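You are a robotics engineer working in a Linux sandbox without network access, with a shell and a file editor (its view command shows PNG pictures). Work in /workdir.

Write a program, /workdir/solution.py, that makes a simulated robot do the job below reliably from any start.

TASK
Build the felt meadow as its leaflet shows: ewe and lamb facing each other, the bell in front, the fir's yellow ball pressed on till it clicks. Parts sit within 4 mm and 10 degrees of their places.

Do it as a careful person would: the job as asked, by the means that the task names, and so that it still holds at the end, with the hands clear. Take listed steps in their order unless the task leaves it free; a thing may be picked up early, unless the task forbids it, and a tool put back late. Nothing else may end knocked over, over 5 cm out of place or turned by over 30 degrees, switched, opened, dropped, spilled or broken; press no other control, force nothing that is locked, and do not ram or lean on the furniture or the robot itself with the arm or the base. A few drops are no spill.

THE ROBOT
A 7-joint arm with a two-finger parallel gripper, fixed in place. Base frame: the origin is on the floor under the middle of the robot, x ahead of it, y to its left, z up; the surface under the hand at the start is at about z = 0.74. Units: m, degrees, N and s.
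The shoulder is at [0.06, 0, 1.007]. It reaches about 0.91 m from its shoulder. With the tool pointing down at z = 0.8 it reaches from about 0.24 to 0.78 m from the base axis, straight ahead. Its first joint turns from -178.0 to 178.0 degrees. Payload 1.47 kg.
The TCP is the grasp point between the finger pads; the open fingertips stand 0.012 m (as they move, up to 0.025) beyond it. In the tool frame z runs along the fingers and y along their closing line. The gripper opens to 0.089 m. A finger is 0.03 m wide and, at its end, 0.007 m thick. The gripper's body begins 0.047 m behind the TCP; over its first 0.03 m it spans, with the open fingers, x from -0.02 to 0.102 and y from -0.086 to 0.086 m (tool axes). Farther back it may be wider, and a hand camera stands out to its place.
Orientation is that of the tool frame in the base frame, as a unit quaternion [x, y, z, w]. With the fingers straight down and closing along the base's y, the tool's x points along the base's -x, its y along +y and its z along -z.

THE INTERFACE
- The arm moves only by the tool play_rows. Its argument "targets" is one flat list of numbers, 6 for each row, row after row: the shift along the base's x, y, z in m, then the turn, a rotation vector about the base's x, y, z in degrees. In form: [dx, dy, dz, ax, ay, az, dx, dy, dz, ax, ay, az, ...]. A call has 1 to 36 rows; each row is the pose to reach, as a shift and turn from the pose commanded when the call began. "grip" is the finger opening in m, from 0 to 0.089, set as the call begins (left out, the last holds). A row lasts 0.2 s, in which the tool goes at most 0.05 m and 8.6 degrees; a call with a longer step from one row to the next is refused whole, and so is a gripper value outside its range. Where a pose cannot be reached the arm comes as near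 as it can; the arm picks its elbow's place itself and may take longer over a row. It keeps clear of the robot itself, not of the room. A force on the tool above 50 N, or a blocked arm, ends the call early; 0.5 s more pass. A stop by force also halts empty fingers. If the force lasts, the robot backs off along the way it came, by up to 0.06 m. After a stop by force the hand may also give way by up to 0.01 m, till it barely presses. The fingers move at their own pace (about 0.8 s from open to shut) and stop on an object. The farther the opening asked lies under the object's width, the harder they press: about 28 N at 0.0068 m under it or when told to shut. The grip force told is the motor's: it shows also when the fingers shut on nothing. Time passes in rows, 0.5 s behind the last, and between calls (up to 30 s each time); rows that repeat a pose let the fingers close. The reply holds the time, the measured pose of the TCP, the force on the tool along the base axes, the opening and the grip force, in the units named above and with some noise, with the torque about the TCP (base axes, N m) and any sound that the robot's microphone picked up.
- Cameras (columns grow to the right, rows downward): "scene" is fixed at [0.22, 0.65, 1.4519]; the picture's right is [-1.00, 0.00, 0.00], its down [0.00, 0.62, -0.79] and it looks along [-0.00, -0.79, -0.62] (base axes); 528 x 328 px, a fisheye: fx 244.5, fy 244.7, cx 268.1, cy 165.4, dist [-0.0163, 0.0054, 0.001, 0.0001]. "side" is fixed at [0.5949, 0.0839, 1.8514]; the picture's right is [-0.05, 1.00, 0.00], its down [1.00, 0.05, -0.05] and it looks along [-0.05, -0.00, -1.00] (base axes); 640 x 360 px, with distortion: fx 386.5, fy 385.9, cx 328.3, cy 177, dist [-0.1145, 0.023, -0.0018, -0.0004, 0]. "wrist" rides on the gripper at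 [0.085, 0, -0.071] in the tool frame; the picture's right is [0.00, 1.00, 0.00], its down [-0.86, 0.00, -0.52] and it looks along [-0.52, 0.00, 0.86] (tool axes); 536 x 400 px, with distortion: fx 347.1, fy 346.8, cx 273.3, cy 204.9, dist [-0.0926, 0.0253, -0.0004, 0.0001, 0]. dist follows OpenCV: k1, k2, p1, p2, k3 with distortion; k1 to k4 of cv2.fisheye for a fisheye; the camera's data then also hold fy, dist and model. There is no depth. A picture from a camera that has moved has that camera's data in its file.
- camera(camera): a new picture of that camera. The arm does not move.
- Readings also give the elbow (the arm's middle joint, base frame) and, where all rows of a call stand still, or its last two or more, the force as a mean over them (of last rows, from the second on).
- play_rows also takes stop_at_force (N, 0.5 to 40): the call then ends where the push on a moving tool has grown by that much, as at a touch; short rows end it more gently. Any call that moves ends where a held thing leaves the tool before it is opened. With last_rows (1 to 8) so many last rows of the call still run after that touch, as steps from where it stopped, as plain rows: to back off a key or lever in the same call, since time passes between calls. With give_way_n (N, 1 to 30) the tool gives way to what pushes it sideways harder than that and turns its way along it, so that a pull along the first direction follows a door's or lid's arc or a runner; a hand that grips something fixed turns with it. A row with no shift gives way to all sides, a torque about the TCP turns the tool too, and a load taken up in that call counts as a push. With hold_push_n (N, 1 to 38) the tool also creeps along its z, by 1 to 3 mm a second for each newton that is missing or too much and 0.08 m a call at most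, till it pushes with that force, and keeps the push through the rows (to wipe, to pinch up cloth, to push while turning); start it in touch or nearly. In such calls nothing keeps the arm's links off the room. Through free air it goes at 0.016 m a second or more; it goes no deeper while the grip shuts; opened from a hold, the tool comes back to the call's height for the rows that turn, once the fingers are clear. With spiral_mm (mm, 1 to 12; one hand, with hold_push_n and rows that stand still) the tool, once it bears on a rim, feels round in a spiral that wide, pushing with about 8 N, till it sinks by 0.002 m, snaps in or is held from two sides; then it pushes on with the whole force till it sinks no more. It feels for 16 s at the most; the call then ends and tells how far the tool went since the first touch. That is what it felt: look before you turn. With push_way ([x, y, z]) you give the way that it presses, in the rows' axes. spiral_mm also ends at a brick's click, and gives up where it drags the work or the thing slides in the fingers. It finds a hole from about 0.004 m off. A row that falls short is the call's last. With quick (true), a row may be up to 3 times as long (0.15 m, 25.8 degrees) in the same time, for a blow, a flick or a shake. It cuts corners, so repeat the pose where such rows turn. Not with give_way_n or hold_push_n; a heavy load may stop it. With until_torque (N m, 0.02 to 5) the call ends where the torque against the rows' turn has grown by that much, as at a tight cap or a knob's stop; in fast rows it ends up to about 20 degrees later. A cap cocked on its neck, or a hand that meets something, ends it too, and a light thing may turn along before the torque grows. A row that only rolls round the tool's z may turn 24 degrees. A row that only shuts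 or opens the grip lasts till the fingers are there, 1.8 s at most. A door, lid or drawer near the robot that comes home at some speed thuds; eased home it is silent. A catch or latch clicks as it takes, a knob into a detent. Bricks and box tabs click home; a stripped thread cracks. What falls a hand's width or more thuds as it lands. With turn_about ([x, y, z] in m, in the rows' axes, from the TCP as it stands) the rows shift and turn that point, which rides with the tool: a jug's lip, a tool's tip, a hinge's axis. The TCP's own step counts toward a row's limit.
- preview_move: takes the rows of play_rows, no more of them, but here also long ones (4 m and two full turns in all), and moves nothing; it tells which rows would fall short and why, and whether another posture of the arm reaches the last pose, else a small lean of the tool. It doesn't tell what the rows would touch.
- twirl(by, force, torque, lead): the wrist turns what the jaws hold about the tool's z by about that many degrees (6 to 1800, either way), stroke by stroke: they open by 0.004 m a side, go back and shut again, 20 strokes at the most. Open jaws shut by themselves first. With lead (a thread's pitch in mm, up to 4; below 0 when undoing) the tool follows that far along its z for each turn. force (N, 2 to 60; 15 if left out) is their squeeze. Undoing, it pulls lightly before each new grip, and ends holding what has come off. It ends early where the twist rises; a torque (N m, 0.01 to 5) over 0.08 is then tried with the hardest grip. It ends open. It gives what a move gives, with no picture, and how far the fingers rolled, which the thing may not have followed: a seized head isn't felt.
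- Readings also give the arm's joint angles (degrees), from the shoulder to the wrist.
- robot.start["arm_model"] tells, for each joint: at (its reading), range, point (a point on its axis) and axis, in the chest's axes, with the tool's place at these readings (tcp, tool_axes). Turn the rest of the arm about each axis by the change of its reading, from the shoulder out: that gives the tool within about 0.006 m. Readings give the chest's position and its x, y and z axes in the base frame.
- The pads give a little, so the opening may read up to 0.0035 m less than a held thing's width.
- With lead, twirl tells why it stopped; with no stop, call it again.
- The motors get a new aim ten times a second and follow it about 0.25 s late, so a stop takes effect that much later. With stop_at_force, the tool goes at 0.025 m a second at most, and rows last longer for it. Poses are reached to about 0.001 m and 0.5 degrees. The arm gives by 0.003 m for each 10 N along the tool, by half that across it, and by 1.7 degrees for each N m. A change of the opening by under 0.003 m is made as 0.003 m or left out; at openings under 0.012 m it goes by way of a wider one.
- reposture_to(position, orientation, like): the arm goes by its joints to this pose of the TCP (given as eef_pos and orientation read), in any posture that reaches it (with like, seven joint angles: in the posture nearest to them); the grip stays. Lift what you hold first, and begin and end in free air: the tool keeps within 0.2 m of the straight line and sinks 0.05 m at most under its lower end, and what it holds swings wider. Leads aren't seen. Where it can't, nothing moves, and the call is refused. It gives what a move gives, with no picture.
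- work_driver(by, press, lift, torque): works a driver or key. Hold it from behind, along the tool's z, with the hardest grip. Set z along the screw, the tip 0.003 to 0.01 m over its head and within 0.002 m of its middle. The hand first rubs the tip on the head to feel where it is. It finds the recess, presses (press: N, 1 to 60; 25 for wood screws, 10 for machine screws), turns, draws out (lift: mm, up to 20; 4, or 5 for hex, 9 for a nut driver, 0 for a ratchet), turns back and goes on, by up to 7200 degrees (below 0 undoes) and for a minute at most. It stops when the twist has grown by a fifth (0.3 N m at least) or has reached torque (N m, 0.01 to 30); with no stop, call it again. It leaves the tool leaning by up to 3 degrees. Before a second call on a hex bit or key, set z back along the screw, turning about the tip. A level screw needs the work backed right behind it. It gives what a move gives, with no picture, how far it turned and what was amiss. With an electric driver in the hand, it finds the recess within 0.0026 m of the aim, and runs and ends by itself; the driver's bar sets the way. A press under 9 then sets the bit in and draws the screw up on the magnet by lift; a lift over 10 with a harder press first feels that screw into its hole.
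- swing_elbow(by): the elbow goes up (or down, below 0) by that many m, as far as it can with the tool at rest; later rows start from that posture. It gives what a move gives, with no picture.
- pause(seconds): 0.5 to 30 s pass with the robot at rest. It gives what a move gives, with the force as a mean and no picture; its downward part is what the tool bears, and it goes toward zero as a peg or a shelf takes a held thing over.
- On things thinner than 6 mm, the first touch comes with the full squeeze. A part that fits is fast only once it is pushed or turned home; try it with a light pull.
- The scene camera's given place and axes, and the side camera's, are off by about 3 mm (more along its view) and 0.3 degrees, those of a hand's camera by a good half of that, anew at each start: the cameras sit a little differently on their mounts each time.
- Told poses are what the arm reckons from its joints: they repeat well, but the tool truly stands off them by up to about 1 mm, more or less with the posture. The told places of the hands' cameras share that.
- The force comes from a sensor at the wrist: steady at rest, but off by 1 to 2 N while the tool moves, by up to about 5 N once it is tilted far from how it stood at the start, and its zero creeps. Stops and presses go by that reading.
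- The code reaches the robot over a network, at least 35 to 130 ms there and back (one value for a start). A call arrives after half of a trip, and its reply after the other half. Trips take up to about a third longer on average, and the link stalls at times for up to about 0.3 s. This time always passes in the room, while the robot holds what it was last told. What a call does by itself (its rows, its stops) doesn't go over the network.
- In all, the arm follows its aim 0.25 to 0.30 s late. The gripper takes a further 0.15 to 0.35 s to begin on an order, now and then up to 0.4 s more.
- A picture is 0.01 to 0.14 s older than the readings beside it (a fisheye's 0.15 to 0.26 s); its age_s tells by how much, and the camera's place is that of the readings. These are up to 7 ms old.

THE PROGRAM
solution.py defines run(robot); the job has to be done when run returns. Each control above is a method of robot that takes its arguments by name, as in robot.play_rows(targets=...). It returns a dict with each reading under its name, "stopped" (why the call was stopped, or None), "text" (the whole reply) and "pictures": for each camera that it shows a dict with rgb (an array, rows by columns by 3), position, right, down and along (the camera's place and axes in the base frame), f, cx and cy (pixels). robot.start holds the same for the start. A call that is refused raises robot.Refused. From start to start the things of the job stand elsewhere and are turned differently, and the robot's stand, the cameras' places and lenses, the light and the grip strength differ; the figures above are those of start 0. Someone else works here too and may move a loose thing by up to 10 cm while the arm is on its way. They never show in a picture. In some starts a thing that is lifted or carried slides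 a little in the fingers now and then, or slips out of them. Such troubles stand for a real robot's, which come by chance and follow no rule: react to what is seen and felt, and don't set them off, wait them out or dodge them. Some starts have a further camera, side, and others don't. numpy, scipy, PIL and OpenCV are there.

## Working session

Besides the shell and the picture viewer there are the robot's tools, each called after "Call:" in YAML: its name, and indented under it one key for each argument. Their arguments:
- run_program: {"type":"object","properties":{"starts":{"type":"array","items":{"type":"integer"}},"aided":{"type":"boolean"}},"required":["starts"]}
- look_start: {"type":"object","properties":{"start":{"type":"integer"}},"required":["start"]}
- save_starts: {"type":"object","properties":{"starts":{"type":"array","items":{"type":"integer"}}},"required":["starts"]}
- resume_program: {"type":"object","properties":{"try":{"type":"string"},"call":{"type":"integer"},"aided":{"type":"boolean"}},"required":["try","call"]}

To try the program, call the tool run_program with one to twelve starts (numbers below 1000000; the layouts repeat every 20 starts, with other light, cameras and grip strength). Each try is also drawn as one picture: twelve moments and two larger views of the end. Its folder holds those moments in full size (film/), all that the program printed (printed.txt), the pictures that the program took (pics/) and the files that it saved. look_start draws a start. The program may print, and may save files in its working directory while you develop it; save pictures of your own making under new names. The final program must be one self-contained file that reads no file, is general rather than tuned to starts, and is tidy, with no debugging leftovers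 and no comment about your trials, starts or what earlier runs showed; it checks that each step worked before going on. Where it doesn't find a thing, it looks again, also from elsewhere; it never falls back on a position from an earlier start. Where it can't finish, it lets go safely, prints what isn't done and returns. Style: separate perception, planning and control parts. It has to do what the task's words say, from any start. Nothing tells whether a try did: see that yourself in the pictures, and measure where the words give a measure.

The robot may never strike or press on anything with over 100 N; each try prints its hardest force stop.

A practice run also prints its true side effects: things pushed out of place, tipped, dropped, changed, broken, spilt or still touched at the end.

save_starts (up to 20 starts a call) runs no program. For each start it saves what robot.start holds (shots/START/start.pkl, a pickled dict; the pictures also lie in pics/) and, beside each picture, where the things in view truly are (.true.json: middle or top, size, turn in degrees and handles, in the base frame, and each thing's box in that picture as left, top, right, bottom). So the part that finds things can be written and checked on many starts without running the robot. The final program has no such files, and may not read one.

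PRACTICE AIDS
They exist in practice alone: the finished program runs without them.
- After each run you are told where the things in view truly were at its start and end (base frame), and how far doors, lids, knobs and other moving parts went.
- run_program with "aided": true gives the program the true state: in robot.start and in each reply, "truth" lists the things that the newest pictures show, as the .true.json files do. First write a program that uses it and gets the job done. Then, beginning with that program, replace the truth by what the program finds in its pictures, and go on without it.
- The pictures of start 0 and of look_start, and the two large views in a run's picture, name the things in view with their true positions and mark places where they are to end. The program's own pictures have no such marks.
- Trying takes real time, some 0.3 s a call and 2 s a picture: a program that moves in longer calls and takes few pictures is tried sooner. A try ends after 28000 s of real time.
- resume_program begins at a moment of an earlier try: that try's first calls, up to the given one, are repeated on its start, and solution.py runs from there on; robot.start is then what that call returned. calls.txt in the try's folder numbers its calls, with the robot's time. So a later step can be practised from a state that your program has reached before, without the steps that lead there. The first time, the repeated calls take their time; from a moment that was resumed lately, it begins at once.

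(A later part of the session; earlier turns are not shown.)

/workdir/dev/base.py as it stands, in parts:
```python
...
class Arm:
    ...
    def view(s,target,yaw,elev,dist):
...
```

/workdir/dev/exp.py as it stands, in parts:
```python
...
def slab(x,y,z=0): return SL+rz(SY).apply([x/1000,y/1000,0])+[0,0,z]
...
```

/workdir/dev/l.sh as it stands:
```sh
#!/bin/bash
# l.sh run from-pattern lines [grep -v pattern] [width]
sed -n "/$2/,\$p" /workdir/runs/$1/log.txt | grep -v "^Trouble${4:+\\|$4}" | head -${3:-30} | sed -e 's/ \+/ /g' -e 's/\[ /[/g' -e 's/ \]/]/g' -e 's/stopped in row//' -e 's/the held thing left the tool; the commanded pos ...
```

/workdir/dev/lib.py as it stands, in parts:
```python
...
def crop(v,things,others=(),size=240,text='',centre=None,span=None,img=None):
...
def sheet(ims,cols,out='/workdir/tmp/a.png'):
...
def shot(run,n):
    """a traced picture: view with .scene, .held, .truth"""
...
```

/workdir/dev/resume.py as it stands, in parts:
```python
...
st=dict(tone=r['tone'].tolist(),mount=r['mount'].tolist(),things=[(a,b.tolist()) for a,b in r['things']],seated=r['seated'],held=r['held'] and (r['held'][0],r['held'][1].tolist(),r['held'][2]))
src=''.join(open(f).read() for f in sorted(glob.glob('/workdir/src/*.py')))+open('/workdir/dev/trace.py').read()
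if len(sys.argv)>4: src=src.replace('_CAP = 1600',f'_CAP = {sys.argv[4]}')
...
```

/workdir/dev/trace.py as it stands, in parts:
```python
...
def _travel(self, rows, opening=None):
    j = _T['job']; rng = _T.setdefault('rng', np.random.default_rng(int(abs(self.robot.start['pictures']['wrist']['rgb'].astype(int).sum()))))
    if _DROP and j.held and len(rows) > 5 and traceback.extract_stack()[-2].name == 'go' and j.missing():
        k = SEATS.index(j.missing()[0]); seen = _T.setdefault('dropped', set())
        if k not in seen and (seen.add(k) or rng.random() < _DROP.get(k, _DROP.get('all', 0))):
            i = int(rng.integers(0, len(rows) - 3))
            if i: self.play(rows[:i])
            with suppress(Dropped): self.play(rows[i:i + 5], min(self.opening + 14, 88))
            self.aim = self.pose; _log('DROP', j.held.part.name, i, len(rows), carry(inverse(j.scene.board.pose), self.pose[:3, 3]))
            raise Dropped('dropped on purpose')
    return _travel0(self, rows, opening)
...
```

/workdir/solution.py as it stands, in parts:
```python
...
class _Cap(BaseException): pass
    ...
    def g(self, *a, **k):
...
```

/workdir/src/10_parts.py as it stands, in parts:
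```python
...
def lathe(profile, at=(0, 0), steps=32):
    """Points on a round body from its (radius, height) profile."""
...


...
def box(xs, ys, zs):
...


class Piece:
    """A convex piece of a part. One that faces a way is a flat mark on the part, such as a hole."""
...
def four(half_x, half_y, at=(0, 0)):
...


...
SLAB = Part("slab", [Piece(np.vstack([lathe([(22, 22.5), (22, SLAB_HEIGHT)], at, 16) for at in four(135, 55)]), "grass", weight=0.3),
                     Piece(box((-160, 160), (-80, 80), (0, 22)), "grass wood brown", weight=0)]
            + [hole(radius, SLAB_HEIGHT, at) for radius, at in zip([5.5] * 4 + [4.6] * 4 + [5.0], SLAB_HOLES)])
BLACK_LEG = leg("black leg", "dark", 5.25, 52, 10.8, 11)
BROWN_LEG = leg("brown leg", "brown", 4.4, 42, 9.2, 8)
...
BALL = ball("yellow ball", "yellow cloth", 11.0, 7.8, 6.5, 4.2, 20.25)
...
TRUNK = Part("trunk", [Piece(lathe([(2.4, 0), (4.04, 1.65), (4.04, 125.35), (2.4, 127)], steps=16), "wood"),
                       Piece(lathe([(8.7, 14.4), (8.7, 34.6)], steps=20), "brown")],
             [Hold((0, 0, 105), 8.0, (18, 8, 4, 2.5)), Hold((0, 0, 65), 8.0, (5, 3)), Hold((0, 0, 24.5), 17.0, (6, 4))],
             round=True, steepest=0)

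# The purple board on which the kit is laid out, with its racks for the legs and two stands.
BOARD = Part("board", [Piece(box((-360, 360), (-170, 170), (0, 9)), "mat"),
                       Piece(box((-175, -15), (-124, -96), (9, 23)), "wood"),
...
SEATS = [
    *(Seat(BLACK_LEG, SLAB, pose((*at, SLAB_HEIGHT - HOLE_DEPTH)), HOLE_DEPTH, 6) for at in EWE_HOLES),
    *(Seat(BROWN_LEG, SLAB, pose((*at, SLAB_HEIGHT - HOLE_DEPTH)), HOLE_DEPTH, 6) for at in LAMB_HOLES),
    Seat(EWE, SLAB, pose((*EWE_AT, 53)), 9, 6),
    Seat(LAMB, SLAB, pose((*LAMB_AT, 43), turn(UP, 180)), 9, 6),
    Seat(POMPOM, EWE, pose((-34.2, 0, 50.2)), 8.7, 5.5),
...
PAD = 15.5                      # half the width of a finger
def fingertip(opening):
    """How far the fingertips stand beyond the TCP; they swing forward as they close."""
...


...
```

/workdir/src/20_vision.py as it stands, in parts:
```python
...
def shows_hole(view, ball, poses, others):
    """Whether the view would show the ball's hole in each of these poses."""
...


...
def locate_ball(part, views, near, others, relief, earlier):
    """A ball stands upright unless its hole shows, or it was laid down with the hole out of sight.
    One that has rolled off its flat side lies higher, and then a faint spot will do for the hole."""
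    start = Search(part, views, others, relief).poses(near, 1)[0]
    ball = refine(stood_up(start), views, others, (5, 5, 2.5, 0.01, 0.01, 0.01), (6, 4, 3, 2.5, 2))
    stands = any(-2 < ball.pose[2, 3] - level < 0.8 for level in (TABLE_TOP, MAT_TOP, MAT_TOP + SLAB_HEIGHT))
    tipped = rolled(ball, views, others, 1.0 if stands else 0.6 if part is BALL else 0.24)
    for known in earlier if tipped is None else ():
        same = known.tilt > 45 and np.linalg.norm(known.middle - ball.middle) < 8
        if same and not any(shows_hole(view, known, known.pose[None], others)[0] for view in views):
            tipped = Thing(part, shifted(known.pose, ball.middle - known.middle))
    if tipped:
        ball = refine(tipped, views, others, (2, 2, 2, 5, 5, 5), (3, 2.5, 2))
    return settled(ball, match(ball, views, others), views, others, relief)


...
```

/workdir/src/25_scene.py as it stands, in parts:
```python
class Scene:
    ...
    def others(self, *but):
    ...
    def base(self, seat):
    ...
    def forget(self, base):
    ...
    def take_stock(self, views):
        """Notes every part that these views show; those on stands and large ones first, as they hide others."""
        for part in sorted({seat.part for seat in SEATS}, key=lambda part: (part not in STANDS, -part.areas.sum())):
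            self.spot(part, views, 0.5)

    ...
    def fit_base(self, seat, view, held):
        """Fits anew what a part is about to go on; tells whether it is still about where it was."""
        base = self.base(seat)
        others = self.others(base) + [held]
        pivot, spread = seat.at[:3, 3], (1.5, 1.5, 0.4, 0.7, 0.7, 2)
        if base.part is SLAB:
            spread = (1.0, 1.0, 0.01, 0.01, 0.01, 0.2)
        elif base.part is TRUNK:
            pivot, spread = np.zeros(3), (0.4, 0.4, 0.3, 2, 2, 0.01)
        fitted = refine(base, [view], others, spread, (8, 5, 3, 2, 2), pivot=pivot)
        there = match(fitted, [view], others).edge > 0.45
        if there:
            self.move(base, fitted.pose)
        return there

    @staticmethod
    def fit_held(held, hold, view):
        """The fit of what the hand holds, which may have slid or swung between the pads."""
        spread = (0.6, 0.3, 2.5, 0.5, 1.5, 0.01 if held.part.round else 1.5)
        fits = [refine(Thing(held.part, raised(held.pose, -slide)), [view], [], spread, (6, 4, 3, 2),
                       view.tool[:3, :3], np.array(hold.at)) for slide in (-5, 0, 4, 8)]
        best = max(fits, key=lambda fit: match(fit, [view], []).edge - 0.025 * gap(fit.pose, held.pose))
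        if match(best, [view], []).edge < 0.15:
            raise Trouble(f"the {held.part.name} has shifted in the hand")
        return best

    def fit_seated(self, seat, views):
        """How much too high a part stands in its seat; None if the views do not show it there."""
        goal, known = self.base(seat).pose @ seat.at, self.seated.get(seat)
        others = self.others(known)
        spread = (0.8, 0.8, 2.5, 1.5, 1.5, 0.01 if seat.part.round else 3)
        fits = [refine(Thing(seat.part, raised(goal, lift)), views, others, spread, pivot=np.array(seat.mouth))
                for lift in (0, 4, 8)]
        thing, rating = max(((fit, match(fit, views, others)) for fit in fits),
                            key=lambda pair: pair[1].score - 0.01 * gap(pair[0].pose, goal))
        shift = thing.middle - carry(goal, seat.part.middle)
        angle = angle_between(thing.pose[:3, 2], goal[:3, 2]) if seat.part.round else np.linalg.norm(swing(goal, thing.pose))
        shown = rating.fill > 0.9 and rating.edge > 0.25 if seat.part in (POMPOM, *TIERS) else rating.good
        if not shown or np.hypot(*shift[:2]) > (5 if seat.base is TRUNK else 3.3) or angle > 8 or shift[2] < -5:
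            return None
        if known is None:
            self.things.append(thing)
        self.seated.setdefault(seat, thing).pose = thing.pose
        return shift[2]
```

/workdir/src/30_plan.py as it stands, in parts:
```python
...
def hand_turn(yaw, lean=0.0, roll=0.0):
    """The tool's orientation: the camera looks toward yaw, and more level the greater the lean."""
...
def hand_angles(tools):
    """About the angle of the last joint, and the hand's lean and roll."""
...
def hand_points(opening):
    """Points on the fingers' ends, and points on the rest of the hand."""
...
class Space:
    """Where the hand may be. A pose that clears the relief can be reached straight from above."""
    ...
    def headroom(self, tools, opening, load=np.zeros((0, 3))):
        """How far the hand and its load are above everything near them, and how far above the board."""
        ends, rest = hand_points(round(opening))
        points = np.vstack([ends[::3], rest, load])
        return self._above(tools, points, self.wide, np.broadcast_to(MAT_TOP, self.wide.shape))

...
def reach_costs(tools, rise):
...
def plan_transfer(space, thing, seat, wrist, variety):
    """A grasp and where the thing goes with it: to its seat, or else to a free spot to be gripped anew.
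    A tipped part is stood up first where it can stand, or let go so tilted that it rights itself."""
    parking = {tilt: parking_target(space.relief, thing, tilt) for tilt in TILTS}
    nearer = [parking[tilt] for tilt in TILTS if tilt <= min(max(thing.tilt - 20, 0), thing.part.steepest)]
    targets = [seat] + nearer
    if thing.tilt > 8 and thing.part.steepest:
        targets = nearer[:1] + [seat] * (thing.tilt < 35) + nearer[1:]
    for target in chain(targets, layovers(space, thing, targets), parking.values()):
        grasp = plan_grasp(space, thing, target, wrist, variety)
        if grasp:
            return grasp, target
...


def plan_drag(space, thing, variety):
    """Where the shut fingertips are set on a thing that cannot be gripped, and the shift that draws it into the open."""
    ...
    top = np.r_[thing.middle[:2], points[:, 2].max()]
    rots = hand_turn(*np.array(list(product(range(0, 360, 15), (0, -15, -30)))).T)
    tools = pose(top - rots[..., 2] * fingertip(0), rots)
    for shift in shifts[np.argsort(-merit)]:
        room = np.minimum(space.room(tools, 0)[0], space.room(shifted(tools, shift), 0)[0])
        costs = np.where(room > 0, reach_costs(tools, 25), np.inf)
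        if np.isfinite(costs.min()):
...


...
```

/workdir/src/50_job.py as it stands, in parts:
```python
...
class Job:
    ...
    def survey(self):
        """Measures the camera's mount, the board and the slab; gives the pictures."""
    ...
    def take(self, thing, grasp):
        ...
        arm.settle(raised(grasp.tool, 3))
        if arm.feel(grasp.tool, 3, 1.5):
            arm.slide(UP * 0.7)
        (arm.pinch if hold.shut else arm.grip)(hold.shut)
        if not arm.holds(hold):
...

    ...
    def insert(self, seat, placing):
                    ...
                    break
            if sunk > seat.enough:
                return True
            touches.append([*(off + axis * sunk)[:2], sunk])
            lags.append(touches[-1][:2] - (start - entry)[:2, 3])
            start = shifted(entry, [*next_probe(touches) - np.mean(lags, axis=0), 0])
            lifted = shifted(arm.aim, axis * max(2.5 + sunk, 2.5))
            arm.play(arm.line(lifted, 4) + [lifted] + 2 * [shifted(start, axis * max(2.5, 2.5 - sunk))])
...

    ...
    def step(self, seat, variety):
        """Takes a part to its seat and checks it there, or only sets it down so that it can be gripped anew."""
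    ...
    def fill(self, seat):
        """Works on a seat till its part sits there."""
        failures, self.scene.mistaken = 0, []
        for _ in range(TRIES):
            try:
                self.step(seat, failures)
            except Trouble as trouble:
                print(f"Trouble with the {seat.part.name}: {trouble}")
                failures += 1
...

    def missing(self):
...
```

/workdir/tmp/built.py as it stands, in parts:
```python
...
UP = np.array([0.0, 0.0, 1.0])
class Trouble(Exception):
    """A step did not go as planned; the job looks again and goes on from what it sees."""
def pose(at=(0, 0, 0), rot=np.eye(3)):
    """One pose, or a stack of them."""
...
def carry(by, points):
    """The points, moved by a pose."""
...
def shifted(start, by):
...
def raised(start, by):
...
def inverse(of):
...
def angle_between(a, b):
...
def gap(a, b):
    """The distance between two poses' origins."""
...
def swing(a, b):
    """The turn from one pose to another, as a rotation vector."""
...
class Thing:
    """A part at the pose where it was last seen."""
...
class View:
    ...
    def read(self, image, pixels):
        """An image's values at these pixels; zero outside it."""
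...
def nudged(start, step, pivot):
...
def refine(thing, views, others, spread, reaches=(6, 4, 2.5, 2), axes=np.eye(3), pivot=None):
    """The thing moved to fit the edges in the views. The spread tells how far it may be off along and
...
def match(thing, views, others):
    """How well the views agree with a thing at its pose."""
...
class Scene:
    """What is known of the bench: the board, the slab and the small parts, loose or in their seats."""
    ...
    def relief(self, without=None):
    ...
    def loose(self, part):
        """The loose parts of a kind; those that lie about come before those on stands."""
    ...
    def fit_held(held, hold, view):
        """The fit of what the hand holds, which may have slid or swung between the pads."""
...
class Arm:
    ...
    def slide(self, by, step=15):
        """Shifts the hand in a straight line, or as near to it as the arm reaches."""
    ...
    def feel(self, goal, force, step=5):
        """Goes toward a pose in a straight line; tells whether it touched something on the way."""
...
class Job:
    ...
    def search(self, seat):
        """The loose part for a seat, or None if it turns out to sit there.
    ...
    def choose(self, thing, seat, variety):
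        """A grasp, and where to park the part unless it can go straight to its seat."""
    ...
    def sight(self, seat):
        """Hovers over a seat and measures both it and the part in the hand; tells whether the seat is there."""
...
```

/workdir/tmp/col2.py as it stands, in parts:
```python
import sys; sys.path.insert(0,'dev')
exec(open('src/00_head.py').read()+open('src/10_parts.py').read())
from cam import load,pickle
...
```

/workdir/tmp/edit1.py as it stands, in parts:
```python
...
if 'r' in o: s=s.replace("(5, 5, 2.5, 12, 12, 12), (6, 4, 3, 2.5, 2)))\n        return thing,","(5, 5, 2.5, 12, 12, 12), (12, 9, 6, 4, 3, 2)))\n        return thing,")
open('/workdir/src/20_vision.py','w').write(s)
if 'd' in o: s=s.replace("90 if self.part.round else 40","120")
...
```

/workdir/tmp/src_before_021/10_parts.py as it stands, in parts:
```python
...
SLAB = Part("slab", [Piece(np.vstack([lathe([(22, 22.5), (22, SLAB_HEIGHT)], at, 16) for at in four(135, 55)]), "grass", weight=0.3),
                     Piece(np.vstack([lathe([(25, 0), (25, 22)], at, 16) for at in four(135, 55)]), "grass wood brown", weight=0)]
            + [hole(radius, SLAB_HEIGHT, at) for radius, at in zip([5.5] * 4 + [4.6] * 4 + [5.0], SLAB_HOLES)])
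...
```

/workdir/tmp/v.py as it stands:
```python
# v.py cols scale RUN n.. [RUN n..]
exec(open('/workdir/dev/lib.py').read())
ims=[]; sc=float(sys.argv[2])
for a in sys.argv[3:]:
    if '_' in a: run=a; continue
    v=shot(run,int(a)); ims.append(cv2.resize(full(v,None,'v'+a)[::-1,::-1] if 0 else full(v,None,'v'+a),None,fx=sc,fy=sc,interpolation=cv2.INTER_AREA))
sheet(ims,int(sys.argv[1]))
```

```bash
cd /workdir && python - <<'E'
p='dev/trace.py'; s=open(p).read()
s=s.replace("np.random.default_rng(int(abs(self.robot.start['pictures']['wrist']['rgb'].astype(int).sum())))","np.random.default_rng(int(self.robot.start['pictures']['wrist']['rgb'].astype(int).sum()) if 'wrist' in self.robot.start['pictures'] else 0)")
open(p,'w').write(s)
E
python dev/resume.py 042_start203 70 tmp/e1.py 5000
```

```text
picture call 399
```

Call:
resume_program:
  try: "042_start203"
  call: 401
  aided: true

```text
start 203: the program ran to its end; ended at 721 s after 13 calls; force stops 0; side effects: fm trunk is still touched; picture: runs/044_start203/film.png
truly, at the start (base frame, m): meadow slab middle [0.456, 0.317, 0.761], turned 140.0 degrees; black leg middle [0.204, 0.319, 0.779], turned -45.0 degrees; black leg middle [0.235, 0.288, 0.779], turned -45.0 degrees; black leg middle [0.267, 0.257, 0.779], turned -45.0 degrees; black leg middle [0.298, 0.226, 0.779], turned -45.0 degrees; ewe body middle [0.257, 0.604, 0.785], turned 141.0 degrees; ewe head middle [0.12, 0.537, 0.759], turned -104.0 degrees; bell collar middle [0.258, 0.457, 0.76], turned -35.0 degrees; tail pompom middle [0.208, 0.45, 0.757], turned 158.0 degrees; brown leg middle [0.339, 0.185, 0.774], turned -45.0 degrees; brown leg middle [0.37, 0.153, 0.774], turned -45.0 degrees; brown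 leg middle [0.401, 0.122, 0.774], turned -45.0 degrees; brown leg middle [0.432, 0.091, 0.774], turned -45.0 degrees; lamb body middle [0.53, -0.041, 0.775], turned 160.0 degrees; lamb head middle [0.081, 0.45, 0.761], turned -42.0 degrees; fir trunk middle [0.53, 0.092, 0.816], turned -45.0 degrees
truly, at the end (base frame, m): meadow slab middle [0.463, 0.337, 0.761], turned 142.0 degrees; black leg middle [0.549, 0.262, 0.785], turned -82.0 degrees; black leg middle [0.532, 0.241, 0.785], turned -51.0 degrees; black leg middle [0.496, 0.269, 0.785], turned -6.0 degrees; ewe body middle [0.522, 0.265, 0.838], turned 142.0 degrees; ewe head middle [0.118, 0.541, 0.759], turned -107.0 degrees; bell collar middle [0.26, 0.468, 0.76], turned -33.0 degrees; tail pompom middle [0.21, 0.458, 0.757], turned 160.0 degrees; brown leg middle [0.48, 0.387, 0.78], turned 33.0 degrees; brown leg middle [0.439, 0.392, 0.78], turned -26.0 degrees; brown leg middle [0.467, 0.37, 0.78], turned -24.0 degrees; brown leg middle [0.452, 0.409, 0.78], turned -39.0 degrees; lamb body middle [0.518, 0.158, 0.775], turned -146.0 degrees; lamb head middle [0.083, 0.453, 0.761], turned -40.0 degrees; fir trunk middle [0.532, 0.118, 0.83], turned -78.0 degrees; largest fir tier middle [0.656, 0.115, 0.759], turned -43.0 degrees
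[721s c12] END cpu 0
```

```bash
cd /workdir && bash dev/l.sh 044_start203 "" 50 "" 150 2>/dev/null || true; sed -e 's/ \+/ /g' -e 's/\[ /[/g' runs/044_start203/log.txt | cut -c1-150 | head -40
```

```text
[705s c0] [521.6 126.6 826.9] [60.3 0. 0. ] [-24. 0. 0.]
[706s c1] rd [528.4 124.1 859.5] off [0. -0.1 -4.7] [33.3 0.6 -0. ] F [-0.3 0.4 -0.3] [29.4 11.4 -15.1 122. 4.4 47.6 30. ]
[708s c2] rd [528.8 123.1 859.6] off [-0.4 0.9 -0.9] [33.6 0.7 0.8] F [-1.8 -2.9 0.8] [29.6 11.8 -15.3 121.4 3.8 48.2 31. ]
[709s c3] rd [525. 125.9 895.5] off [3.4 -1.9 -36.8] [46.6 0.6 -0.1] F [-0.3 0.1 0.1] [30.4 7.4 -15.9 120.6 3.2 52.6 44.2]
[709s c3] aim [525. 125.3 894.7] [46.8 0.3 0. ]
[710s c4] rd [524.1 128.3 862.5] off [0.9 -3. 32.2] [60.6 -0.4 -0. ] F [-4.8 -0.5 18.1] [31.4 10.3 -16.3 123.2 3.6 46.8 58.1]
[710s c4] aim [521.6 126.6 851.9] [60.3 0. 0. ]
[710s c4] raise the arm falls short ['<module>', 'drag', 'go', 'travel']
[712s c5] rd [470. 173.7 917.8] off [54.1 -45.4 -55.3] [39.5 0.3 -0.2] F [-0.2 0.2 -0.2] [34.4 -1.3 -11.5 126.9 0.1 54.5 39.4]
[712s c5] aim [472.3 175. 927. ] [39.8 -0.2 -0. ]
[713s c6] rd [419.4 219.3 979.7] off [52.9 -44.3 -52.7] [19.6 0.5 0.1] F [-0.3 0.1 -0.4] [38.9 -9.3 -7.1 124.8 -1.2 65. 20.6]
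[713s c6] aim [422.3 220.1 989.3] [19.6 -0.1 -0. ]
[715s c7] rd [371.2 263.2 1040.7] off [51.1 -43.1 -51.4] [-0.1 0.3 -0.1] F [-0.5 0.2 -0.5] [44.3 -13.7 -3.6 119. -0.8 74.9 0.5]
[715s c7] aim [373.6 264.1 1050. ] [0. 0. 0.]
[716s c8] rd [371.4 263.1 1040.4] off [2.2 1. 9.6] [-0. 0.3 -0.1] F [-0.5 0.2 -0.2] [44.2 -13.6 -3.7 119.1 -0.8 74.8 0.6]
[716s c8] aim [373.6 264.1 1050. ] [0. 0. 0.]
[716s c8] raise the arm falls short ['drag', 'go', 'unwind', 'travel']
[716s c8] rd [373.6 264.5 1049.8] off [-2.2 -1.4 -9.4] [-0.1 0.3 -0.1] F [-0.3 0.3 0.2] [38.8 -13.1 1.2 117.1 0.3 76.4 -0.5]
[716s c8] UNWOUND
[718s c9] rd [421.6 219.3 986.2] off [-48. 44.8 63.8] [19.5 -0. -0.2] F [-0.8 0.3 0.1] [32.4 -9.6 -1.2 124.2 0. 65.4 19.5]
[718s c9] aim [421.6 219.6 985.9] [19.5 0. 0. ]
[719s c10] rd [470.4 173.8 920.3] off [-48.8 45.8 65.6] [39.4 0.1 0.1] F [-0.6 0.3 -0.1] [26.9 -1.3 -4. 126.5 -0.1 55. 39.5]
[719s c10] aim [470.7 173.9 920.1] [39.6 0. 0. ]
[720s c11] rd [524.9 125.9 860.7] off [-54.2 48. 59.4] [60.4 -0.6 -0.3] F [-2.9 -1.1 14.6] [23.3 10. -8.2 123.7 1.4 45.9 59.5]
[720s c11] aim [521.6 126.6 851.9] [60.3 0. 0. ]
[721s c12] rd [524.9 126. 860.7] off [-3.3 0.6 -8.8] [60.5 -0.7 -0.3] F [-2.8 -1. 14.3] [23.3 9.9 -8.2 123.8 1.4 45.8 59.5]
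[721s c12] aim [521.6 126.6 851.9] [60.3 0. 0. ]
[721s c12] raise the arm falls short ['<module>', 'drag', 'go', 'travel']
Traceback (most recent call last):
 File "solution.py", line 1710, in go
 arm.travel(plan_route(space, arm.state, goal, arm.opening, self.load))
 ~~~~~~~~~~^^^^^^^^^^^^^^^^^^^^^^^^^^^^^^^^^^^^^^^^^^^^^^^^^^^^^^^^^^^^
 File "solution.py", line 2220, in _travel
 return _travel0(self, rows, opening)
 File "solution.py", line 1605, in travel
 raise Short("the arm falls short")
<run_path>.Short: the arm falls short

During handling of the above exception, another exception occurred:
```

```bash
cd /workdir && python - <<'E'
def sub(p,*pairs):
    s=open(p).read()
    for a,b in zip(pairs[::2],pairs[1::2]):
        assert s.count(a)==1,(p,a,s.count(a)); s=s.replace(a,b)
    open(p,'w').write(s)
open('dev/sub.py','w').write('''def sub(p,*pairs):
    p='/workdir/'+p; s=open(p).read()
    for a,b in zip(pairs[::2],pairs[1::2]):
        assert s.count(a)==1,(p,a,s.count(a)); s=s.replace(a,b)
    open(p,'w').write(s)
''')
sub('src/30_plan.py','''        """How far the hand and its load are above everything near them, and how far above the board."""
        ends, rest = hand_points(round(opening))
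        points = np.vstack([ends[::3], rest, load])''','''        """How far the hand, the gap between its fingers and its load are above everything near them,
        and how far above the board."""
        ends, rest = hand_points(round(opening))
        between = box((-PAD, 0, PAD), np.linspace(-opening, opening, 9) / 2, (fingertip(opening),))
        points = np.vstack([ends[::3], rest, between, load])''',
'''    rots = hand_turn(*np.array(list(product(range(0, 360, 15), (0, -15, -30)))).T)
    tools = pose(top - rots[..., 2] * fingertip(0), rots)
''','''    yaw, lean, roll, end = np.array(list(product(range(0, 360, 15), (0, -15, -30, 15), (0, -15, 15), (0, -10, 10)))).T
    rots = hand_turn(yaw, lean, roll)
    tools = pose(top - rots[..., 2] * fingertip(0) - rots[..., 0] * end[:, None], rots)
''','''np.where(room > 0, reach_costs(tools, 25), np.inf)''','''np.where(room > 0, reach_costs(tools, 25) + abs(end) / 4, np.inf)''')
sub('src/10_parts.py','''                     Piece(box((-160, 160), (-80, 80), (0, 22)), "grass wood brown", weight=0)]''','''                     Piece(np.vstack([lathe([(25, 0), (25, 22)], at, 16) for at in four(135, 55)]), "grass wood brown", weight=0)]''')
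sub('src/20_vision.py','''        if same and not any(shows_hole(view, known, known.pose[None], others)[0] for view in views):''','''        if same and not (stands and any(shows_hole(view, known, known.pose[None], others)[0] for view in views)):''',
'''"""A ball stands upright unless its hole shows, or it was laid down with the hole out of sight.''','''"""A ball stands upright unless its hole shows, or it was seen to lie tipped and nothing tells otherwise.''')
E
cat > tmp/t1.py <<'E'
exec(open('/workdir/dev/lib.py').read())
class A: pass
v=shot('042_start200',193); sc=v.scene; t=sc.loose(BALL)[0]; print(carry(inverse(sc.slab.pose),t.middle),carry(inverse(sc.board.pose),t.middle),t.tilt)
j=Job.__new__(Job); j.scene=sc; j.arm=A(); j.arm.state=np.zeros(6); t0=time.time(); g,p=j.choose(t,SEATS[19],0); print(g and (np.array(hand_angles(g.tool)),angle_between(p.goals[0][:3,2],UP)),time.time()-t0)
tool,sh=plan_drag(Space(sc.relief(t)),t,0); print(np.array(hand_angles(tool)),sh@sc.slab.pose[:3,:3],time.time()-t0)
ims=[]
for n in range(171,177):
    v=shot('042_start200',n); b=v.scene.loose(BALL)[0]; ims.append(crop(v,[b],size=200,text=f'v{n}'))
sheet(ims,6)
E
python tmp/t1.py
```

```text
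[142.52  93.1   11.21] [142.75 133.28  20.21] 75.48650284399359
None 7.888439416885376
[ 40.53  15.   -15.  ] [23.16  6.3   0.  ] 8.0433931350708
```

View /workdir/tmp/a.png

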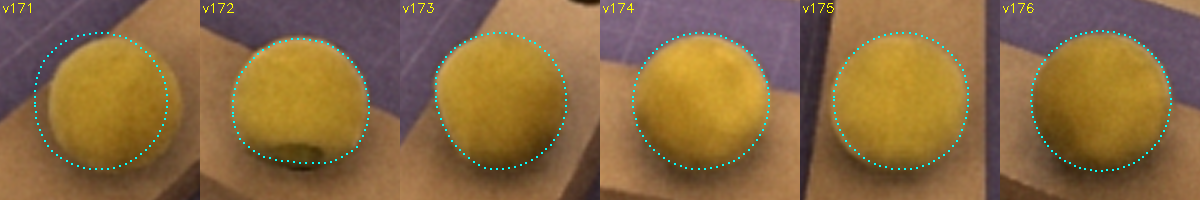

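```bash
cd /workdir && bash dev/l.sh 042_start206 "v65 update" 7 "" 130; echo; bash dev/l.sh 042_start206 "DROP lambs body" 14 "" 150 | tail -9; echo;  bash dev/l.sh 042_start211 "v204 update" 9 "" 130; bash dev/l.sh 042_start211 "v228 update" 9 "" 130;  bash dev/l.sh 042_start200 "DROP trunk" 12 "" 130; python tmp/v.py 3 0.75 042_start206 65 94 042_start211 204
```

```text
[552s c313] v65 update brown leg True d[0.2 -0. -0.5] tilt89 m1.00/0.98/0.94 m1.00/0.98/0.96 TRUE[0.1 -0.4 0.3] tilt90
[567s c321] TAKE brown leg h0 at[11.5 0. 20.8] ang[-82.2 6.6 0.] w9.2 gf28.4 park89/1
[581s c325] PARKED
[587s c328] v66 update brown leg True d[0.9 -0.8 2.6] tilt79 m1.00/0.98/0.98 TRUE[-0.4 0.9 -2.4] tilt90
[593s c331] v67 update brown leg True d[-0.7 0.8 -2.9] tilt89 m1.00/0.98/0.96 m1.00/0.99/0.96 TRUE[0.3 0.1 0.4] tilt90
[602s c333] UNWOUND
[614s c341] NOHOLD w0.0 gf22.5 for 9.2


[2039s c1075] v204 update yellow ball True d[-4.4 0.5 -8.1] tilt179 m0.52/0.72/0.92 m1.00/0.89/0.79 
[2053s c1083] TAKE yellow ball h0 at[-11.5 0. 21.4] ang[64.9 14.8 -0.8] w20.0 gf0.5 park120/96
[2062s c1087] PARKED
[2068s c1088] UNWOUND
[2072s c1091] v205 update yellow ball True d[0.9 -0.4 3.5] tilt129 m1.00/0.87/0.90 
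[2097s c1102] v210 update yellow ball True d[0.3 -0.1 0.2] tilt128 m1.00/0.75/0.85 m1.00/0.98/0.92 
[2114s c1114] NOHOLD w20.0 gf0.2 for 22.0
[2115s c1115] raise the grip on the yellow ball is not as planned [step, take]
[2122s c1119] v211 update yellow ball True d[-0.1 -0. 0.3] tilt112 m1.00/0.99/0.92 
[2255s c1189] v228 update yellow ball True d[0.2 0.2 0.1] tilt0 m1.00/0.95/0.95 m1.00/0.97/1.00 
[2267s c1197] TAKE yellow ball h0 at[0. 0. 21.4] ang[-60. -7.5 -0.] w20.0 gf3.6 
[2270s c1199] v229 held d[-1. 0.1 0.2] r[-0. -0.2 0.] m0.92/0.93/0.73 
[2270s c1199] v229 base d[0.3 0.5 0.] r[-0.2 0.1 0.] m0.24/0.97/0.97
[2282s c1208] ease True short0.0 F[0.1, 0.0, -0.0, 0.1, 0.1, 0.7, 0.6] lean[0.7 0.2] w20.0
[2289s c1213] v230 seated yellow ball ok d[-0.1 -0.3 1.4] r[0.1 -0.1 0.] m1.00/0.99/0.94 
[2309s c1229] HEARD : snap
[2310s c1230] PRESSED yellow ball click True
[2315s c1233] v231 seated yellow ball ok d[0.7 -0.5 0.9] r[0.2 0.3 -0.] m1.00/0.99/0.96 
[1015s c613] DROP trunk 0 6 [146.2 37.4 193.6]
[1015s c613] raise dropped on purpose [fill, step, put, sight, go]
[1031s c623] raise the trunk is not where it was [step, approach, update]
[1039s c627] v124 update trunk True d[2.8 1.3 -0.8] tilt8 m0.90/0.87/0.86 TRUE[-0.1 0.5 0.1] tilt7
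[1045s c631] v125 update trunk True d[0.3 0.2 0.5] tilt7 m0.90/0.86/0.85 m0.91/0.91/0.88 TRUE[-0.4 0.3 -0.4] tilt7
[1057s c639] TAKE trunk h0 at[0. 0. 6.7] ang[52.7 0.6 2.8] w7.9 gf28.0 
[1060s c641] v126 held d[0. 0.1 1.8] r[-0. -0.9 0.] m0.87/0.54/0.79 TRUE[0.9 0.1 -1.7] tilt0
[1060s c641] v126 base d[-0.4 0.3 0.] r[0. 0. -0.2] m0.51/0.96/0.52
[1085s c657] insert True short0.0 T[18.0, 18.0, 18.0, 17.7, 17.9, 17.9, 17.9, 18.0, 4.0] ang[41.3 6.6 0.] F[-0.7 -0.6 -0.2]
[1093s c662] v127 seated trunk ok d[-0.4 0.5 0.2] r[-0.1 0.1 0.] m0.89/0.74/0.87 TRUE[-1.1 0.3 -0.5] tilt0
[1096s c664] v128 update largest tier True d[-1. 0.6 -0.] tilt0 m1.00/0.99/0.92 TRUE[-0.3 -0.5 -0.] tilt0
[1100s c667] v129 update largest tier True d[-0.4 -0.5 0.1] tilt0 m1.00/0.98/0.81 m1.00/0.99/0.86 TRUE[0.2 0. -0.1] tilt0
```

View /workdir/tmp/a.png

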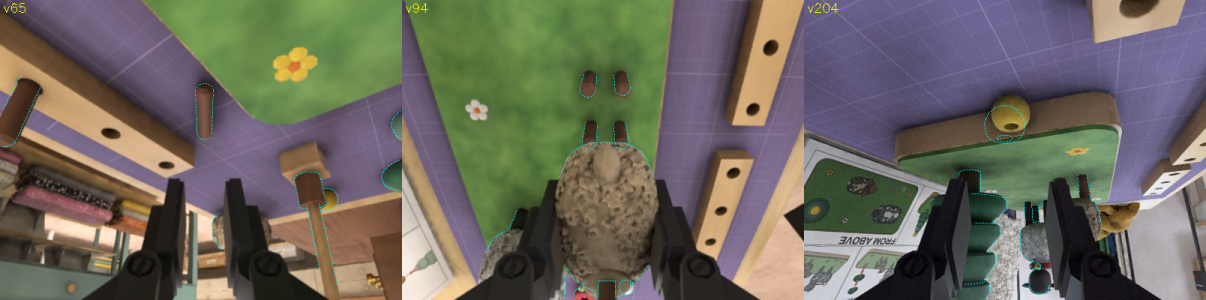

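```bash
cd /workdir && bash dev/l.sh 042_start206 "v93 update" 12 "" 170; bash dev/l.sh 042_start206 "NOHOLD w0.0" 10 "" 130; grep -h "lamb\|ewe's body" runs/038_*/log.txt | grep -c "base NONE"; grep -h -B1 "v[0-9]* base" runs/03[38]_*/log.txt runs/042*/log.txt | grep -o "m[0-9.]*/[0-9.]*/[0-9.]*$" | cut -d/ -f3 | sort | head -20 | tr '\n' ' '
```

```text
[900s c478] v93 update lambs body True d[0.2 0.3 0.2] tilt0 m0.94/0.91/0.89 m0.96/0.93/0.88 TRUE[0.7 -0.7 -0.2] tilt0 yaw0
[914s c487] TAKE lambs body h0 at[0. 0. 12.8] ang[27. 0. -0.] w40.1 gf27.6 
[917s c489] v94 held d[1.2 -0. -1.3] r[0.2 1.6 0.1] m0.84/0.90/0.87 TRUE[-0.5 -0.3 1.8] tilt0 yaw1
[917s c489] v94 base NONE d[-0.6 1.1 0.] r[0. -0. -0.1] m0.43/0.98/0.39
[939s c505] SURVEYED
[945s c507] v103 held d[0.1 -0. -0.2] r[0.1 0.4 0.1] m0.84/0.87/0.84 TRUE[-0.3 -0.5 2.1] tilt2 yaw0
[945s c507] v103 base d[-1.1 -0.1 0.] r[0. -0. 0.] m0.42/0.98/0.47
[978s c529] insert True short0.0 T[17.3, 16.5, 16.6, 16.7, 16.7, 16.7, 16.7, 16.7, 16.7, 16.7, 16.6, 16.6, 14.9, 7.8] ang[76. 1.9 0.] F[-0.1 -0.6 0.5]
[985s c534] v104 seated lambs body ok d[1.8 -0.5 1.1] r[1. -0.6 -0.3] m0.94/0.90/0.87 TRUE[2. -1.7 0.1] tilt0 yaw0
[989s c536] v105 update tail pompom True d[0.6 -0.8 -0.] tilt0 m1.00/0.99/0.97 TRUE[0.4 -0.1 0.3] tilt0
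[1010s c547] v110 update tail pompom True d[0.2 0.1 0.1] tilt0 m1.00/0.96/0.95 m1.00/0.99/0.97 TRUE[0.2 -0.2 0.2] tilt0
[1023s c556] TAKE tail pompom h0 at[0. 0. 20.2] ang[-51.5 -0. -0.] w15.0 gf1.5 
[614s c341] NOHOLD w0.0 gf22.5 for 9.2
[615s c342] raise the grip on the brown leg is not as planned [step, take]
[621s c344] UNWOUND
[625s c347] raise the brown leg is not where it was [step, approach, update]
[656s c350] v69 update brown leg True d[-1.4 1.6 -1.5] tilt85 m0.71/0.96/0.99 TRUE[-0.2 -1. -0.8] tilt90
[676s c353] v70 update brown leg True d[0. -0.8 -1.] tilt88 m0.80/0.93/0.94 m1.00/0.94/0.87 TRUE[-0.2 -0.3 0.2] tilt90
[692s c360] TAKE brown leg h2 at[-11.5 0. 20.6] ang[58.9 -30. -2.8] w42.2 gf27.7 park88/1
[700s c364] PARKED
[707s c367] v71 update brown leg True d[-0.1 -2.3 -0.2] tilt82 m1.00/0.97/0.99 TRUE[0.7 -1.5 -1.7] tilt90
[713s c370] v72 update brown leg True d[0.6 -1. -2.1] tilt89 m1.00/0.96/0.92 m1.00/0.99/0.94 TRUE[0.2 -0.5 0.4] tilt90
0
0.24 0.25 0.30 0.32 0.36 0.37 0.38 0.39 0.43 0.44 0.46 0.46 0.47 0.47 0.47 0.48 0.49 0.51 0.51 0.52 
```

```bash
cd /workdir && cat > tmp/hs.py <<'E'
import re,glob,collections,numpy as np
np.set_printoptions(precision=1,suppress=True,linewidth=170)
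D=collections.defaultdict(list); P=collections.defaultdict(list)
for f in sorted(glob.glob('runs/03[0-9]_*/log.txt')+glob.glob('runs/042_*/log.txt')):
    first=False
    for l in open(f):
        m=re.search(r'TAKE (.*?) h\d',l)
        if m: name=m[1]; first=True; ins=True
        m=re.search(r'held d\[(.*?)\] r\[(.*?)\].*TRUE\[(.*?)\]',l)
        if m and first:
            d,r,t=(np.array(x.split(),float) for x in m.groups()); first=False
            if abs(t).max()<20: D[name].append(np.r_[d,r,t])
        m=re.search(r'insert (\w+) .*T\[(.*?)\]',l)
        if m and ins and '038' in f or m and ins and '042' in f: P[name].append((len(m[2].split(','))+1)//2 if m[1]=='True' else 99); ins=False
for n,a in D.items():
    a=np.array(a); print(f"{n[:12]:12} n{len(a)} d{a[:,:3].mean(0)}±{a[:,:3].std(0)} r{a[:,4].mean():.1f}±{a[:,4].std():.1f} post{a[:,6:].mean(0)}±{a[:,6:].std(0)} priorz{(a[:,2]+a[:,8]).mean():.1f}±{(a[:,2]+a[:,8]).std():.1f}",dict(sorted(collections.Counter(P[n]).items())))
E
python tmp/hs.py
```

```text
black leg    n16 d[-0.1 -0.   0.1]±[0.1 0.1 0.6] r-0.2±0.4 post[0.1 0.3 0. ]±[0.5 0.4 0.7] priorz0.1±0.5 {1: 51, 2: 2, 3: 2, 4: 6, 5: 3, 99: 1}
brown leg    n16 d[-0.  -0.1 -0.3]±[0.1 0.2 0.7] r0.1±0.6 post[-0.1  0.2  0.2]±[0.5 0.5 0.8] priorz-0.1±0.4 {1: 58, 4: 2, 5: 3, 6: 1}
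ewe's body   n4 d[ 0.3  0.  -0.4]±[0.3 0.2 0.2] r0.4±0.3 post[0.2 0.1 0.3]±[0.3 0.1 0.5] priorz-0.1±0.4 {1: 16}
lamb's body  n3 d[ 0.7 -0.1 -0.7]±[0.5 0.  0.5] r1.1±0.9 post[-0.1 -0.   1.2]±[0.3 0.6 0.5] priorz0.5±0.0 {1: 7, 2: 1, 4: 1, 5: 2, 6: 1, 7: 1, 13: 1}
tail pompom  n3 d[-0.4  0.   0.5]±[0.3 0.  0.6] r0.1±0.0 post[ 0.8  0.1 -0.6]±[1.1 0.2 1. ] priorz-0.1±0.4 {1: 14}
collar       n3 d[-0.5 -0.   0.7]±[0.3 0.  0.4] r-1.4±0.1 post[-0.4 -0.3 -0.1]±[0.3 0.  0.4] priorz0.6±0.2 {1: 14}
ewe's head   n3 d[ 0.5 -0.  -1.1]±[0.1 0.  0.4] r0.6±1.1 post[ 0.1 -0.4  0.9]±[0.4 0.2 0.6] priorz-0.2±0.2 {1: 14}
lamb's head  n3 d[ 0.3  0.  -0.9]±[0.1 0.  0.5] r-0.2±0.9 post[-0.7 -0.1  1.7]±[0.5 0.2 0.9] priorz0.8±0.7 {1: 14}
trunk        n4 d[0.  0.1 0.9]±[0.  0.  0.5] r-0.1±0.5 post[-0.1  0.1  0.3]±[0.8 0.3 1.6] priorz1.2±1.3 {1: 12, 2: 1, 5: 1, 99: 1}
largest tier n3 d[-1.  -0.1  0.8]±[0.4 0.  0.4] r-2.4±0.4 post[ 1.8 -0.  -1. ]±[0.  0.2 0.1] priorz-0.2±0.3 {1: 14}
large tier   n3 d[-0.9 -0.   0.7]±[0.3 0.  0.4] r-1.5±0.5 post[ 0.9 -0.2 -0.7]±[0.5 0.1 0.6] priorz-0.0±0.2 {1: 14}
small tier   n2 d[-0.2 -0.1  0.1]±[0.  0.1 0.4] r-0.6±0.6 post[0.4 0.6 0.5]±[0.5 0.4 0.1] priorz0.6±0.5 {1: 11, 4: 1, 5: 1}
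smallest tie n1 d[-0.9 -0.1  1.1]±[0. 0. 0.] r-0.3±0.0 post[ 1.2  0.2 -1.2]±[0. 0. 0.] priorz-0.1±0.0 {1: 13}
```

```bash
cd /workdir && cat > tmp/hs2.py <<'E'
exec(open('/workdir/dev/lib.py').read())
import re,collections
from multiprocessing import Pool
J=[]
for f in sorted(glob.glob('runs/03[38]_*/log.txt')+glob.glob('runs/042_*/log.txt')):
    first=False
    for l in open(f):
        if 'TAKE' in l: first=True
        m=re.search(r'v(\d+) held',l)
        if m and first: first=False; J.append((f.split('/')[1],int(m[1])))
def one(a):
    try: v=shot(*a)
    except Exception: return None
    h=v.held; out=[]
    for spread in ((0.3,0.3,0.7,0.3,0.5,0.01 if h.part.round else 1),):
        f=refine(h,[v],[],spread,(4,3,2),v.tool[:3,:3],np.array(v.hold.at)); out.append(f)
    try: out.append(Scene.fit_held(h,v.hold,v))
    except Trouble: return None
    return a,h.part.name,[match(f,[v],[]).edge for f in out],[(f.pose[:3,3]-h.pose[:3,3])@v.tool[:3,:3] for f in out]
with Pool(2) as p: R=[r for r in p.map(one,J) if r]
pickle.dump(R,open('tmp/hs2.pkl','wb'))
D=collections.defaultdict(list)
for a,n,e,d in R: D[n].append([*e,*d[0],*d[1]])
for n,x in D.items():
    x=np.array(x); print(f"{n[:12]:12} n{len(x)} e{np.median(x[:,:2],0)} gain90 {np.percentile(x[:,1]-x[:,0],90):.2f} tight{np.median(x[:,2:5],0).round(1)} wide{np.median(x[:,5:],0).round(1)}")
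for a,n,e,d in R:
    if e[1]-e[0]>0.12 or np.linalg.norm(d[1])>3.2: print(a,n,np.array(e),d[0].round(1),d[1].round(1))
E
time python tmp/hs2.py
```

```text
black leg    n106 e[0.92 0.94] gain90 0.06 tight[-0.2  0.   0.1] wide[-0.4  0.   0.3]
brown leg    n104 e[0.77 0.78] gain90 0.05 tight[ 0. -0. -0.] wide[ 0. -0. -0.]
ewe's body   n27 e[0.83 0.84] gain90 0.03 tight[ 0.2 -0.  -0.2] wide[ 0.3 -0.1 -0.2]
lamb's body  n24 e[0.69 0.77] gain90 0.04 tight[ 0.3 -0.1 -0.5] wide[ 1.1 -0.1 -1. ]
tail pompom  n25 e[0.5  0.51] gain90 0.03 tight[-0.  0. -0.] wide[-0.2  0.   0.1]
collar       n23 e[0.72 0.76] gain90 0.06 tight[-0.2 -0.   0.1] wide[-1.1 -0.   0.9]
ewe's head   n23 e[0.8  0.85] gain90 0.08 tight[-0.  -0.  -0.6] wide[ 0.3 -0.1 -1. ]
lamb's head  n23 e[0.66 0.7 ] gain90 0.05 tight[ 0.   0.1 -0.6] wide[ 0.3  0.  -1. ]
trunk        n24 e[0.77 0.77] gain90 0.01 tight[ 0.1 -0.1  0.2] wide[ 0.2 -0.1  0.3]
largest tier n23 e[0.85 0.87] gain90 0.05 tight[-0.8 -0.1  0.5] wide[-1.2 -0.1  0.9]
large tier   n23 e[0.86 0.87] gain90 0.03 tight[-0.6 -0.   0.4] wide[-1.  -0.   0.6]
small tier   n22 e[0.77 0.8 ] gain90 0.08 tight[-0.4 -0.   0.3] wide[-0.5 -0.   0.5]
smallest tie n22 e[0.84 0.87] gain90 0.08 tight[-0.5 -0.   0.5] wide[-1.2 -0.   1.2]
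yellow ball  n20 e[0.67 0.72] gain90 0.10 tight[-0.1 -0.   0.1] wide[-0.6 -0.   0.8]
('033_start101', 40) lamb's body [0.26 0.62] [-0.8  0.2  0.4] [-1.3 -0.1 -4.2]
('033_start101', 52) ewe's head [0.18 0.89] [-0.2  0.2 -0.7] [-0.1 -0.1 -4.3]
('033_start103', 37) ewe's body [0.4 0.8] [ 0.1 -0.7 -0.5] [ 1.6 -1.8 -5.6]
('033_start108', 23) brown leg [0.77 0.84] [-0.3  0.  -0.5] [ 1.3  0.2 -3.7]
('033_start108', 40) lamb's body [0.43 0.77] [-0.5 -0.1 -0.2] [ 2.3  0.  -7.7]
('033_start108', 54) tail pompom [0.17 0.61] [-0.2 -0.1 -1.2] [-0.3 -0.1 -2.6]
('033_start111', 38) ewe's body [0.75 0.87] [ 0.1 -1.2 -2. ] [ 0.2 -1.4 -3.7]
('033_start111', 78) small tier [0.55 0.74] [ 0.2 -0.  -0.2] [ 2.1 -0.1 -1.9]
('033_start118', 23) brown leg [0.76 0.88] [-0.3  0.  -0.1] [-0.9  0.   0.1]
('033_start118', 102) yellow ball [0.56 0.69] [-0.1 -0.   0.5] [-0.8 -0.   1.3]
('038_start114', 62) black leg [0.74 0.89] [ 0.   0.1 -0. ] [0.5 0.3 0.5]
('038_start115', 55) ewe's head [0.26 0.91] [-0.3  0.3 -1.2] [ 0.7 -0.1 -4.6]
real	1m27.037s
user	2m46.386s
sys	0m4.418s
```

```bash
cd /workdir && python - <<'E'
exec(open('dev/sub.py').read())
s=open('src/25_scene.py').read(); a=s.index("    @staticmethod\n    def fit_held"); b=s.index("    def fit_seated")
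s=s[:a]+'''    @staticmethod
    def fit_held(held, hold, view):
        """The fit of what the hand holds: as it was gripped, unless it has clearly slid or swung between the pads."""
        axes, spin = view.tool[:3, :3], 0.01 if held.part.round else 1

        def fit(spread, slide=0, swung=0):
            start = nudged(held.pose, np.r_[-slide * UP, swung * axes[:, 1]], carry(held.pose, hold.at))
            thing = refine(Thing(held.part, start), [view], [], spread, (6, 4, 3, 2), axes, np.array(hold.at))
            return thing, match(thing, [view], []).edge

        loose = (0.6, 0.3, 2.5, 0.5, 1.5, 1.5 * spin)
        moved = [fit(loose, slide) for slide in (-8, -4, 0, 4, 8)] + [fit(loose, 0, swung) for swung in (-7, -3, 3, 7)]
        best, edge = max(moved, key=lambda pair: pair[1] - 0.02 * gap(pair[0].pose, held.pose))
        if edge < 0.15:
            raise Trouble(f"the {held.part.name} has shifted in the hand")
        firm, firm_edge = fit((0.25, 0.3, 0.4, 0.3, 0.4, spin))
        return best if edge > firm_edge + 0.14 else firm

'''+s[b:]
open('src/25_scene.py','w').write(s)
sub('src/25_scene.py','''        """Notes every part that these views show; those on stands and large ones first, as they hide others."""
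''','''        """Notes every loose part that these views show; those on stands and large ones first, as they hide others."""
        for thing in [thing for thing in self.things if thing not in self.seated.values()]:
            rating = match(thing, views, self.others(thing))
            if rating.seen > 0.5 and rating.fill < 0.4:
                self.forget(thing)
''')
sub('src/50_job.py','''            if sunk > seat.enough:
                return True
''','''            if sunk > seat.enough:
                return True
            if sunk < -2.5 and not touches:     # the part hangs lower in the fingers than it seemed to
                self.held.pose = shifted(self.held.pose, sunk * axis @ arm.pose[:3, :3])
                break
''','''        if arm.feel(grasp.tool, 3, 1.5):
            arm.slide(UP * 0.7)
''','''        lying = thing.part in RODS and thing.tilt > 45      # a rod that lies is gripped from as low as can be
        if arm.feel(raised(grasp.tool, -2.5 * lying), 3, 1.5):
            arm.slide(UP * 0.7)
''','''            try:
                self.step(seat, failures)
''','''            try:
                if failures >= surveyed + 3:
                    surveyed = failures
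                    self.scene.take_stock(self.survey())
                    if seat is not self.missing()[0]:
                        return
                self.step(seat, failures)
''','''        """Works on a seat till its part sits there."""
        failures, self.scene.mistaken = 0, []
''','''        """Works on a seat till its part sits there; when much goes wrong, the whole bench is surveyed anew."""
        failures, surveyed, self.scene.mistaken = 0, 0, []
''')
sub('src/50_job.py','''                    if seat is not self.missing()[0]:
                        return
''','')
sub('src/10_parts.py','''round=True, steepest=0)

# The purple''','''round=True, steepest=0)
RODS = (BLACK_LEG, BROWN_LEG, TRUNK)

# The purple''')
sub('src/30_plan.py','if thing.tilt > 8 and thing.part.steepest:','if thing.tilt > 8 and thing.part not in RODS:')
sub('src/25_scene.py','there = match(fitted, [view], others).edge > 0.45','there = match(fitted, [view], others).edge > (0.36 if base.part is SLAB else 0.45)')
E
grep -h "base NONE" runs/0[2-4]*/log.txt | sed -e 's/ \+/ /g' | cut -c1-100; cat > tmp/t2.py <<'E'
exec(open('/workdir/dev/lib.py').read())
ims=[]
for run,n in [('042_start211',133),('042_start211',134),('042_start211',135),('033_start101',40),('033_start103',37),('033_start108',40),('033_start108',54),('038_start115',55),('033_start111',78),('038_start114',62)]:
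    v=shot(run,n); t0=time.time(); f=Scene.fit_held(v.held,v.hold,v); print(run,n,((f.pose[:3,3]-v.held.pose[:3,3])@v.tool[:3,:3]).round(1),(swing(v.held.pose,f.pose)@v.tool[:3,:3]).round(1),round(match(f,[v],[]).edge,2),round(time.time()-t0,1))
    ims.append(crop(v,[f],size=200,text=f'{n}'))
sheet(ims,5)
E
python tmp/t2.py
```

```text
[275s c189] v36 base NONE d[-0.4 0.4 0. ] r[-0. 0. -0.] m0.38/0.96/0.43
[296s c200] v36 base NONE d[ 0.3 -0.6 0. ] r[-0. 0. -0.] m0.40/0.97/0.36
[288s c198] v36 base NONE d[ 0. -0.1 0. ] r[-0. 0. -0.1] m0.39/0.96/0.35
[340s c212] v36 base NONE d[ 0.5 -0.1 0. ] r[-0. -0. -0.1] m0.41/0.96/0.30
[364s c230] v45 base NONE d[ 0.8 -1.3 0. ] r[-0. -0. -0.] m0.41/0.96/0.44
[363s c233] v40 base NONE d[-0.2 0.8 0. ] r[ 0. -0. -0.1] m0.44/0.99/0.36
[297s c193] v36 base NONE d[ 0.3 -0.6 0. ] r[-0. 0. -0.1] m0.37/0.98/0.24
[320s c209] v36 base NONE d[ 0.1 -0.4 0. ] r[-0. 0. -0.1] m0.37/0.96/0.43
[386s c242] v40 base NONE d[-0.6 1. 0. ] r[ 0. 0. -0.] m0.40/0.98/0.37
[348s c223] v36 base NONE d[ 0.7 -0.5 0. ] r[-0. 0. -0.1] m0.36/0.96/0.38
[520s c326] v63 base NONE d[ 0.6 -0.4 0. ] r[-0. 0. -0.1] m0.36/0.96/0.32
[917s c489] v94 base NONE d[-0.6 1.1 0. ] r[ 0. -0. -0.1] m0.43/0.98/0.39
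[440s c283] v48 base NONE d[ 0.8 -0.9 0. ] r[-0. 0. -0.1] m0.30/0.98/0.25
042_start211 133 [ 0.9 -0.1  0.5] [ 0.1  0.4 -0. ] 0.8 0.1
042_start211 134 [-7.9 -0.1 -1.4] [ 0.1 -4.3 -0. ] 0.78 0.1
042_start211 135 [-10.3  -0.1  -2.8] [ 0.1 -5.7  0. ] 0.67 0.1
033_start101 40 [-1.5 -0.1 -4.1] [ 0.2 -1.4  0.3] 0.63 0.3
033_start103 37 [ 1.8 -1.6 -4.4] [ 3.1  1.4 -1. ] 0.78 0.3
033_start108 40 [ 2.1 -0.1 -7.6] [-0.5  0.8 -0.6] 0.75 0.3
033_start108 54 [ 0.  -0.1 -2.5] [-0.  3. -0.] 0.62 0.1
038_start115 55 [ 0.6 -0.1 -4.5] [-0.5  1.5  1. ] 0.91 0.3
033_start111 78 [ 1.9 -0.1 -1.8] [ 0.1 -1.9  0. ] 0.74 0.1
038_start114 62 [0.9 0.4 0.6] [-0.5  1.8 -0. ] 0.9 0.0
```

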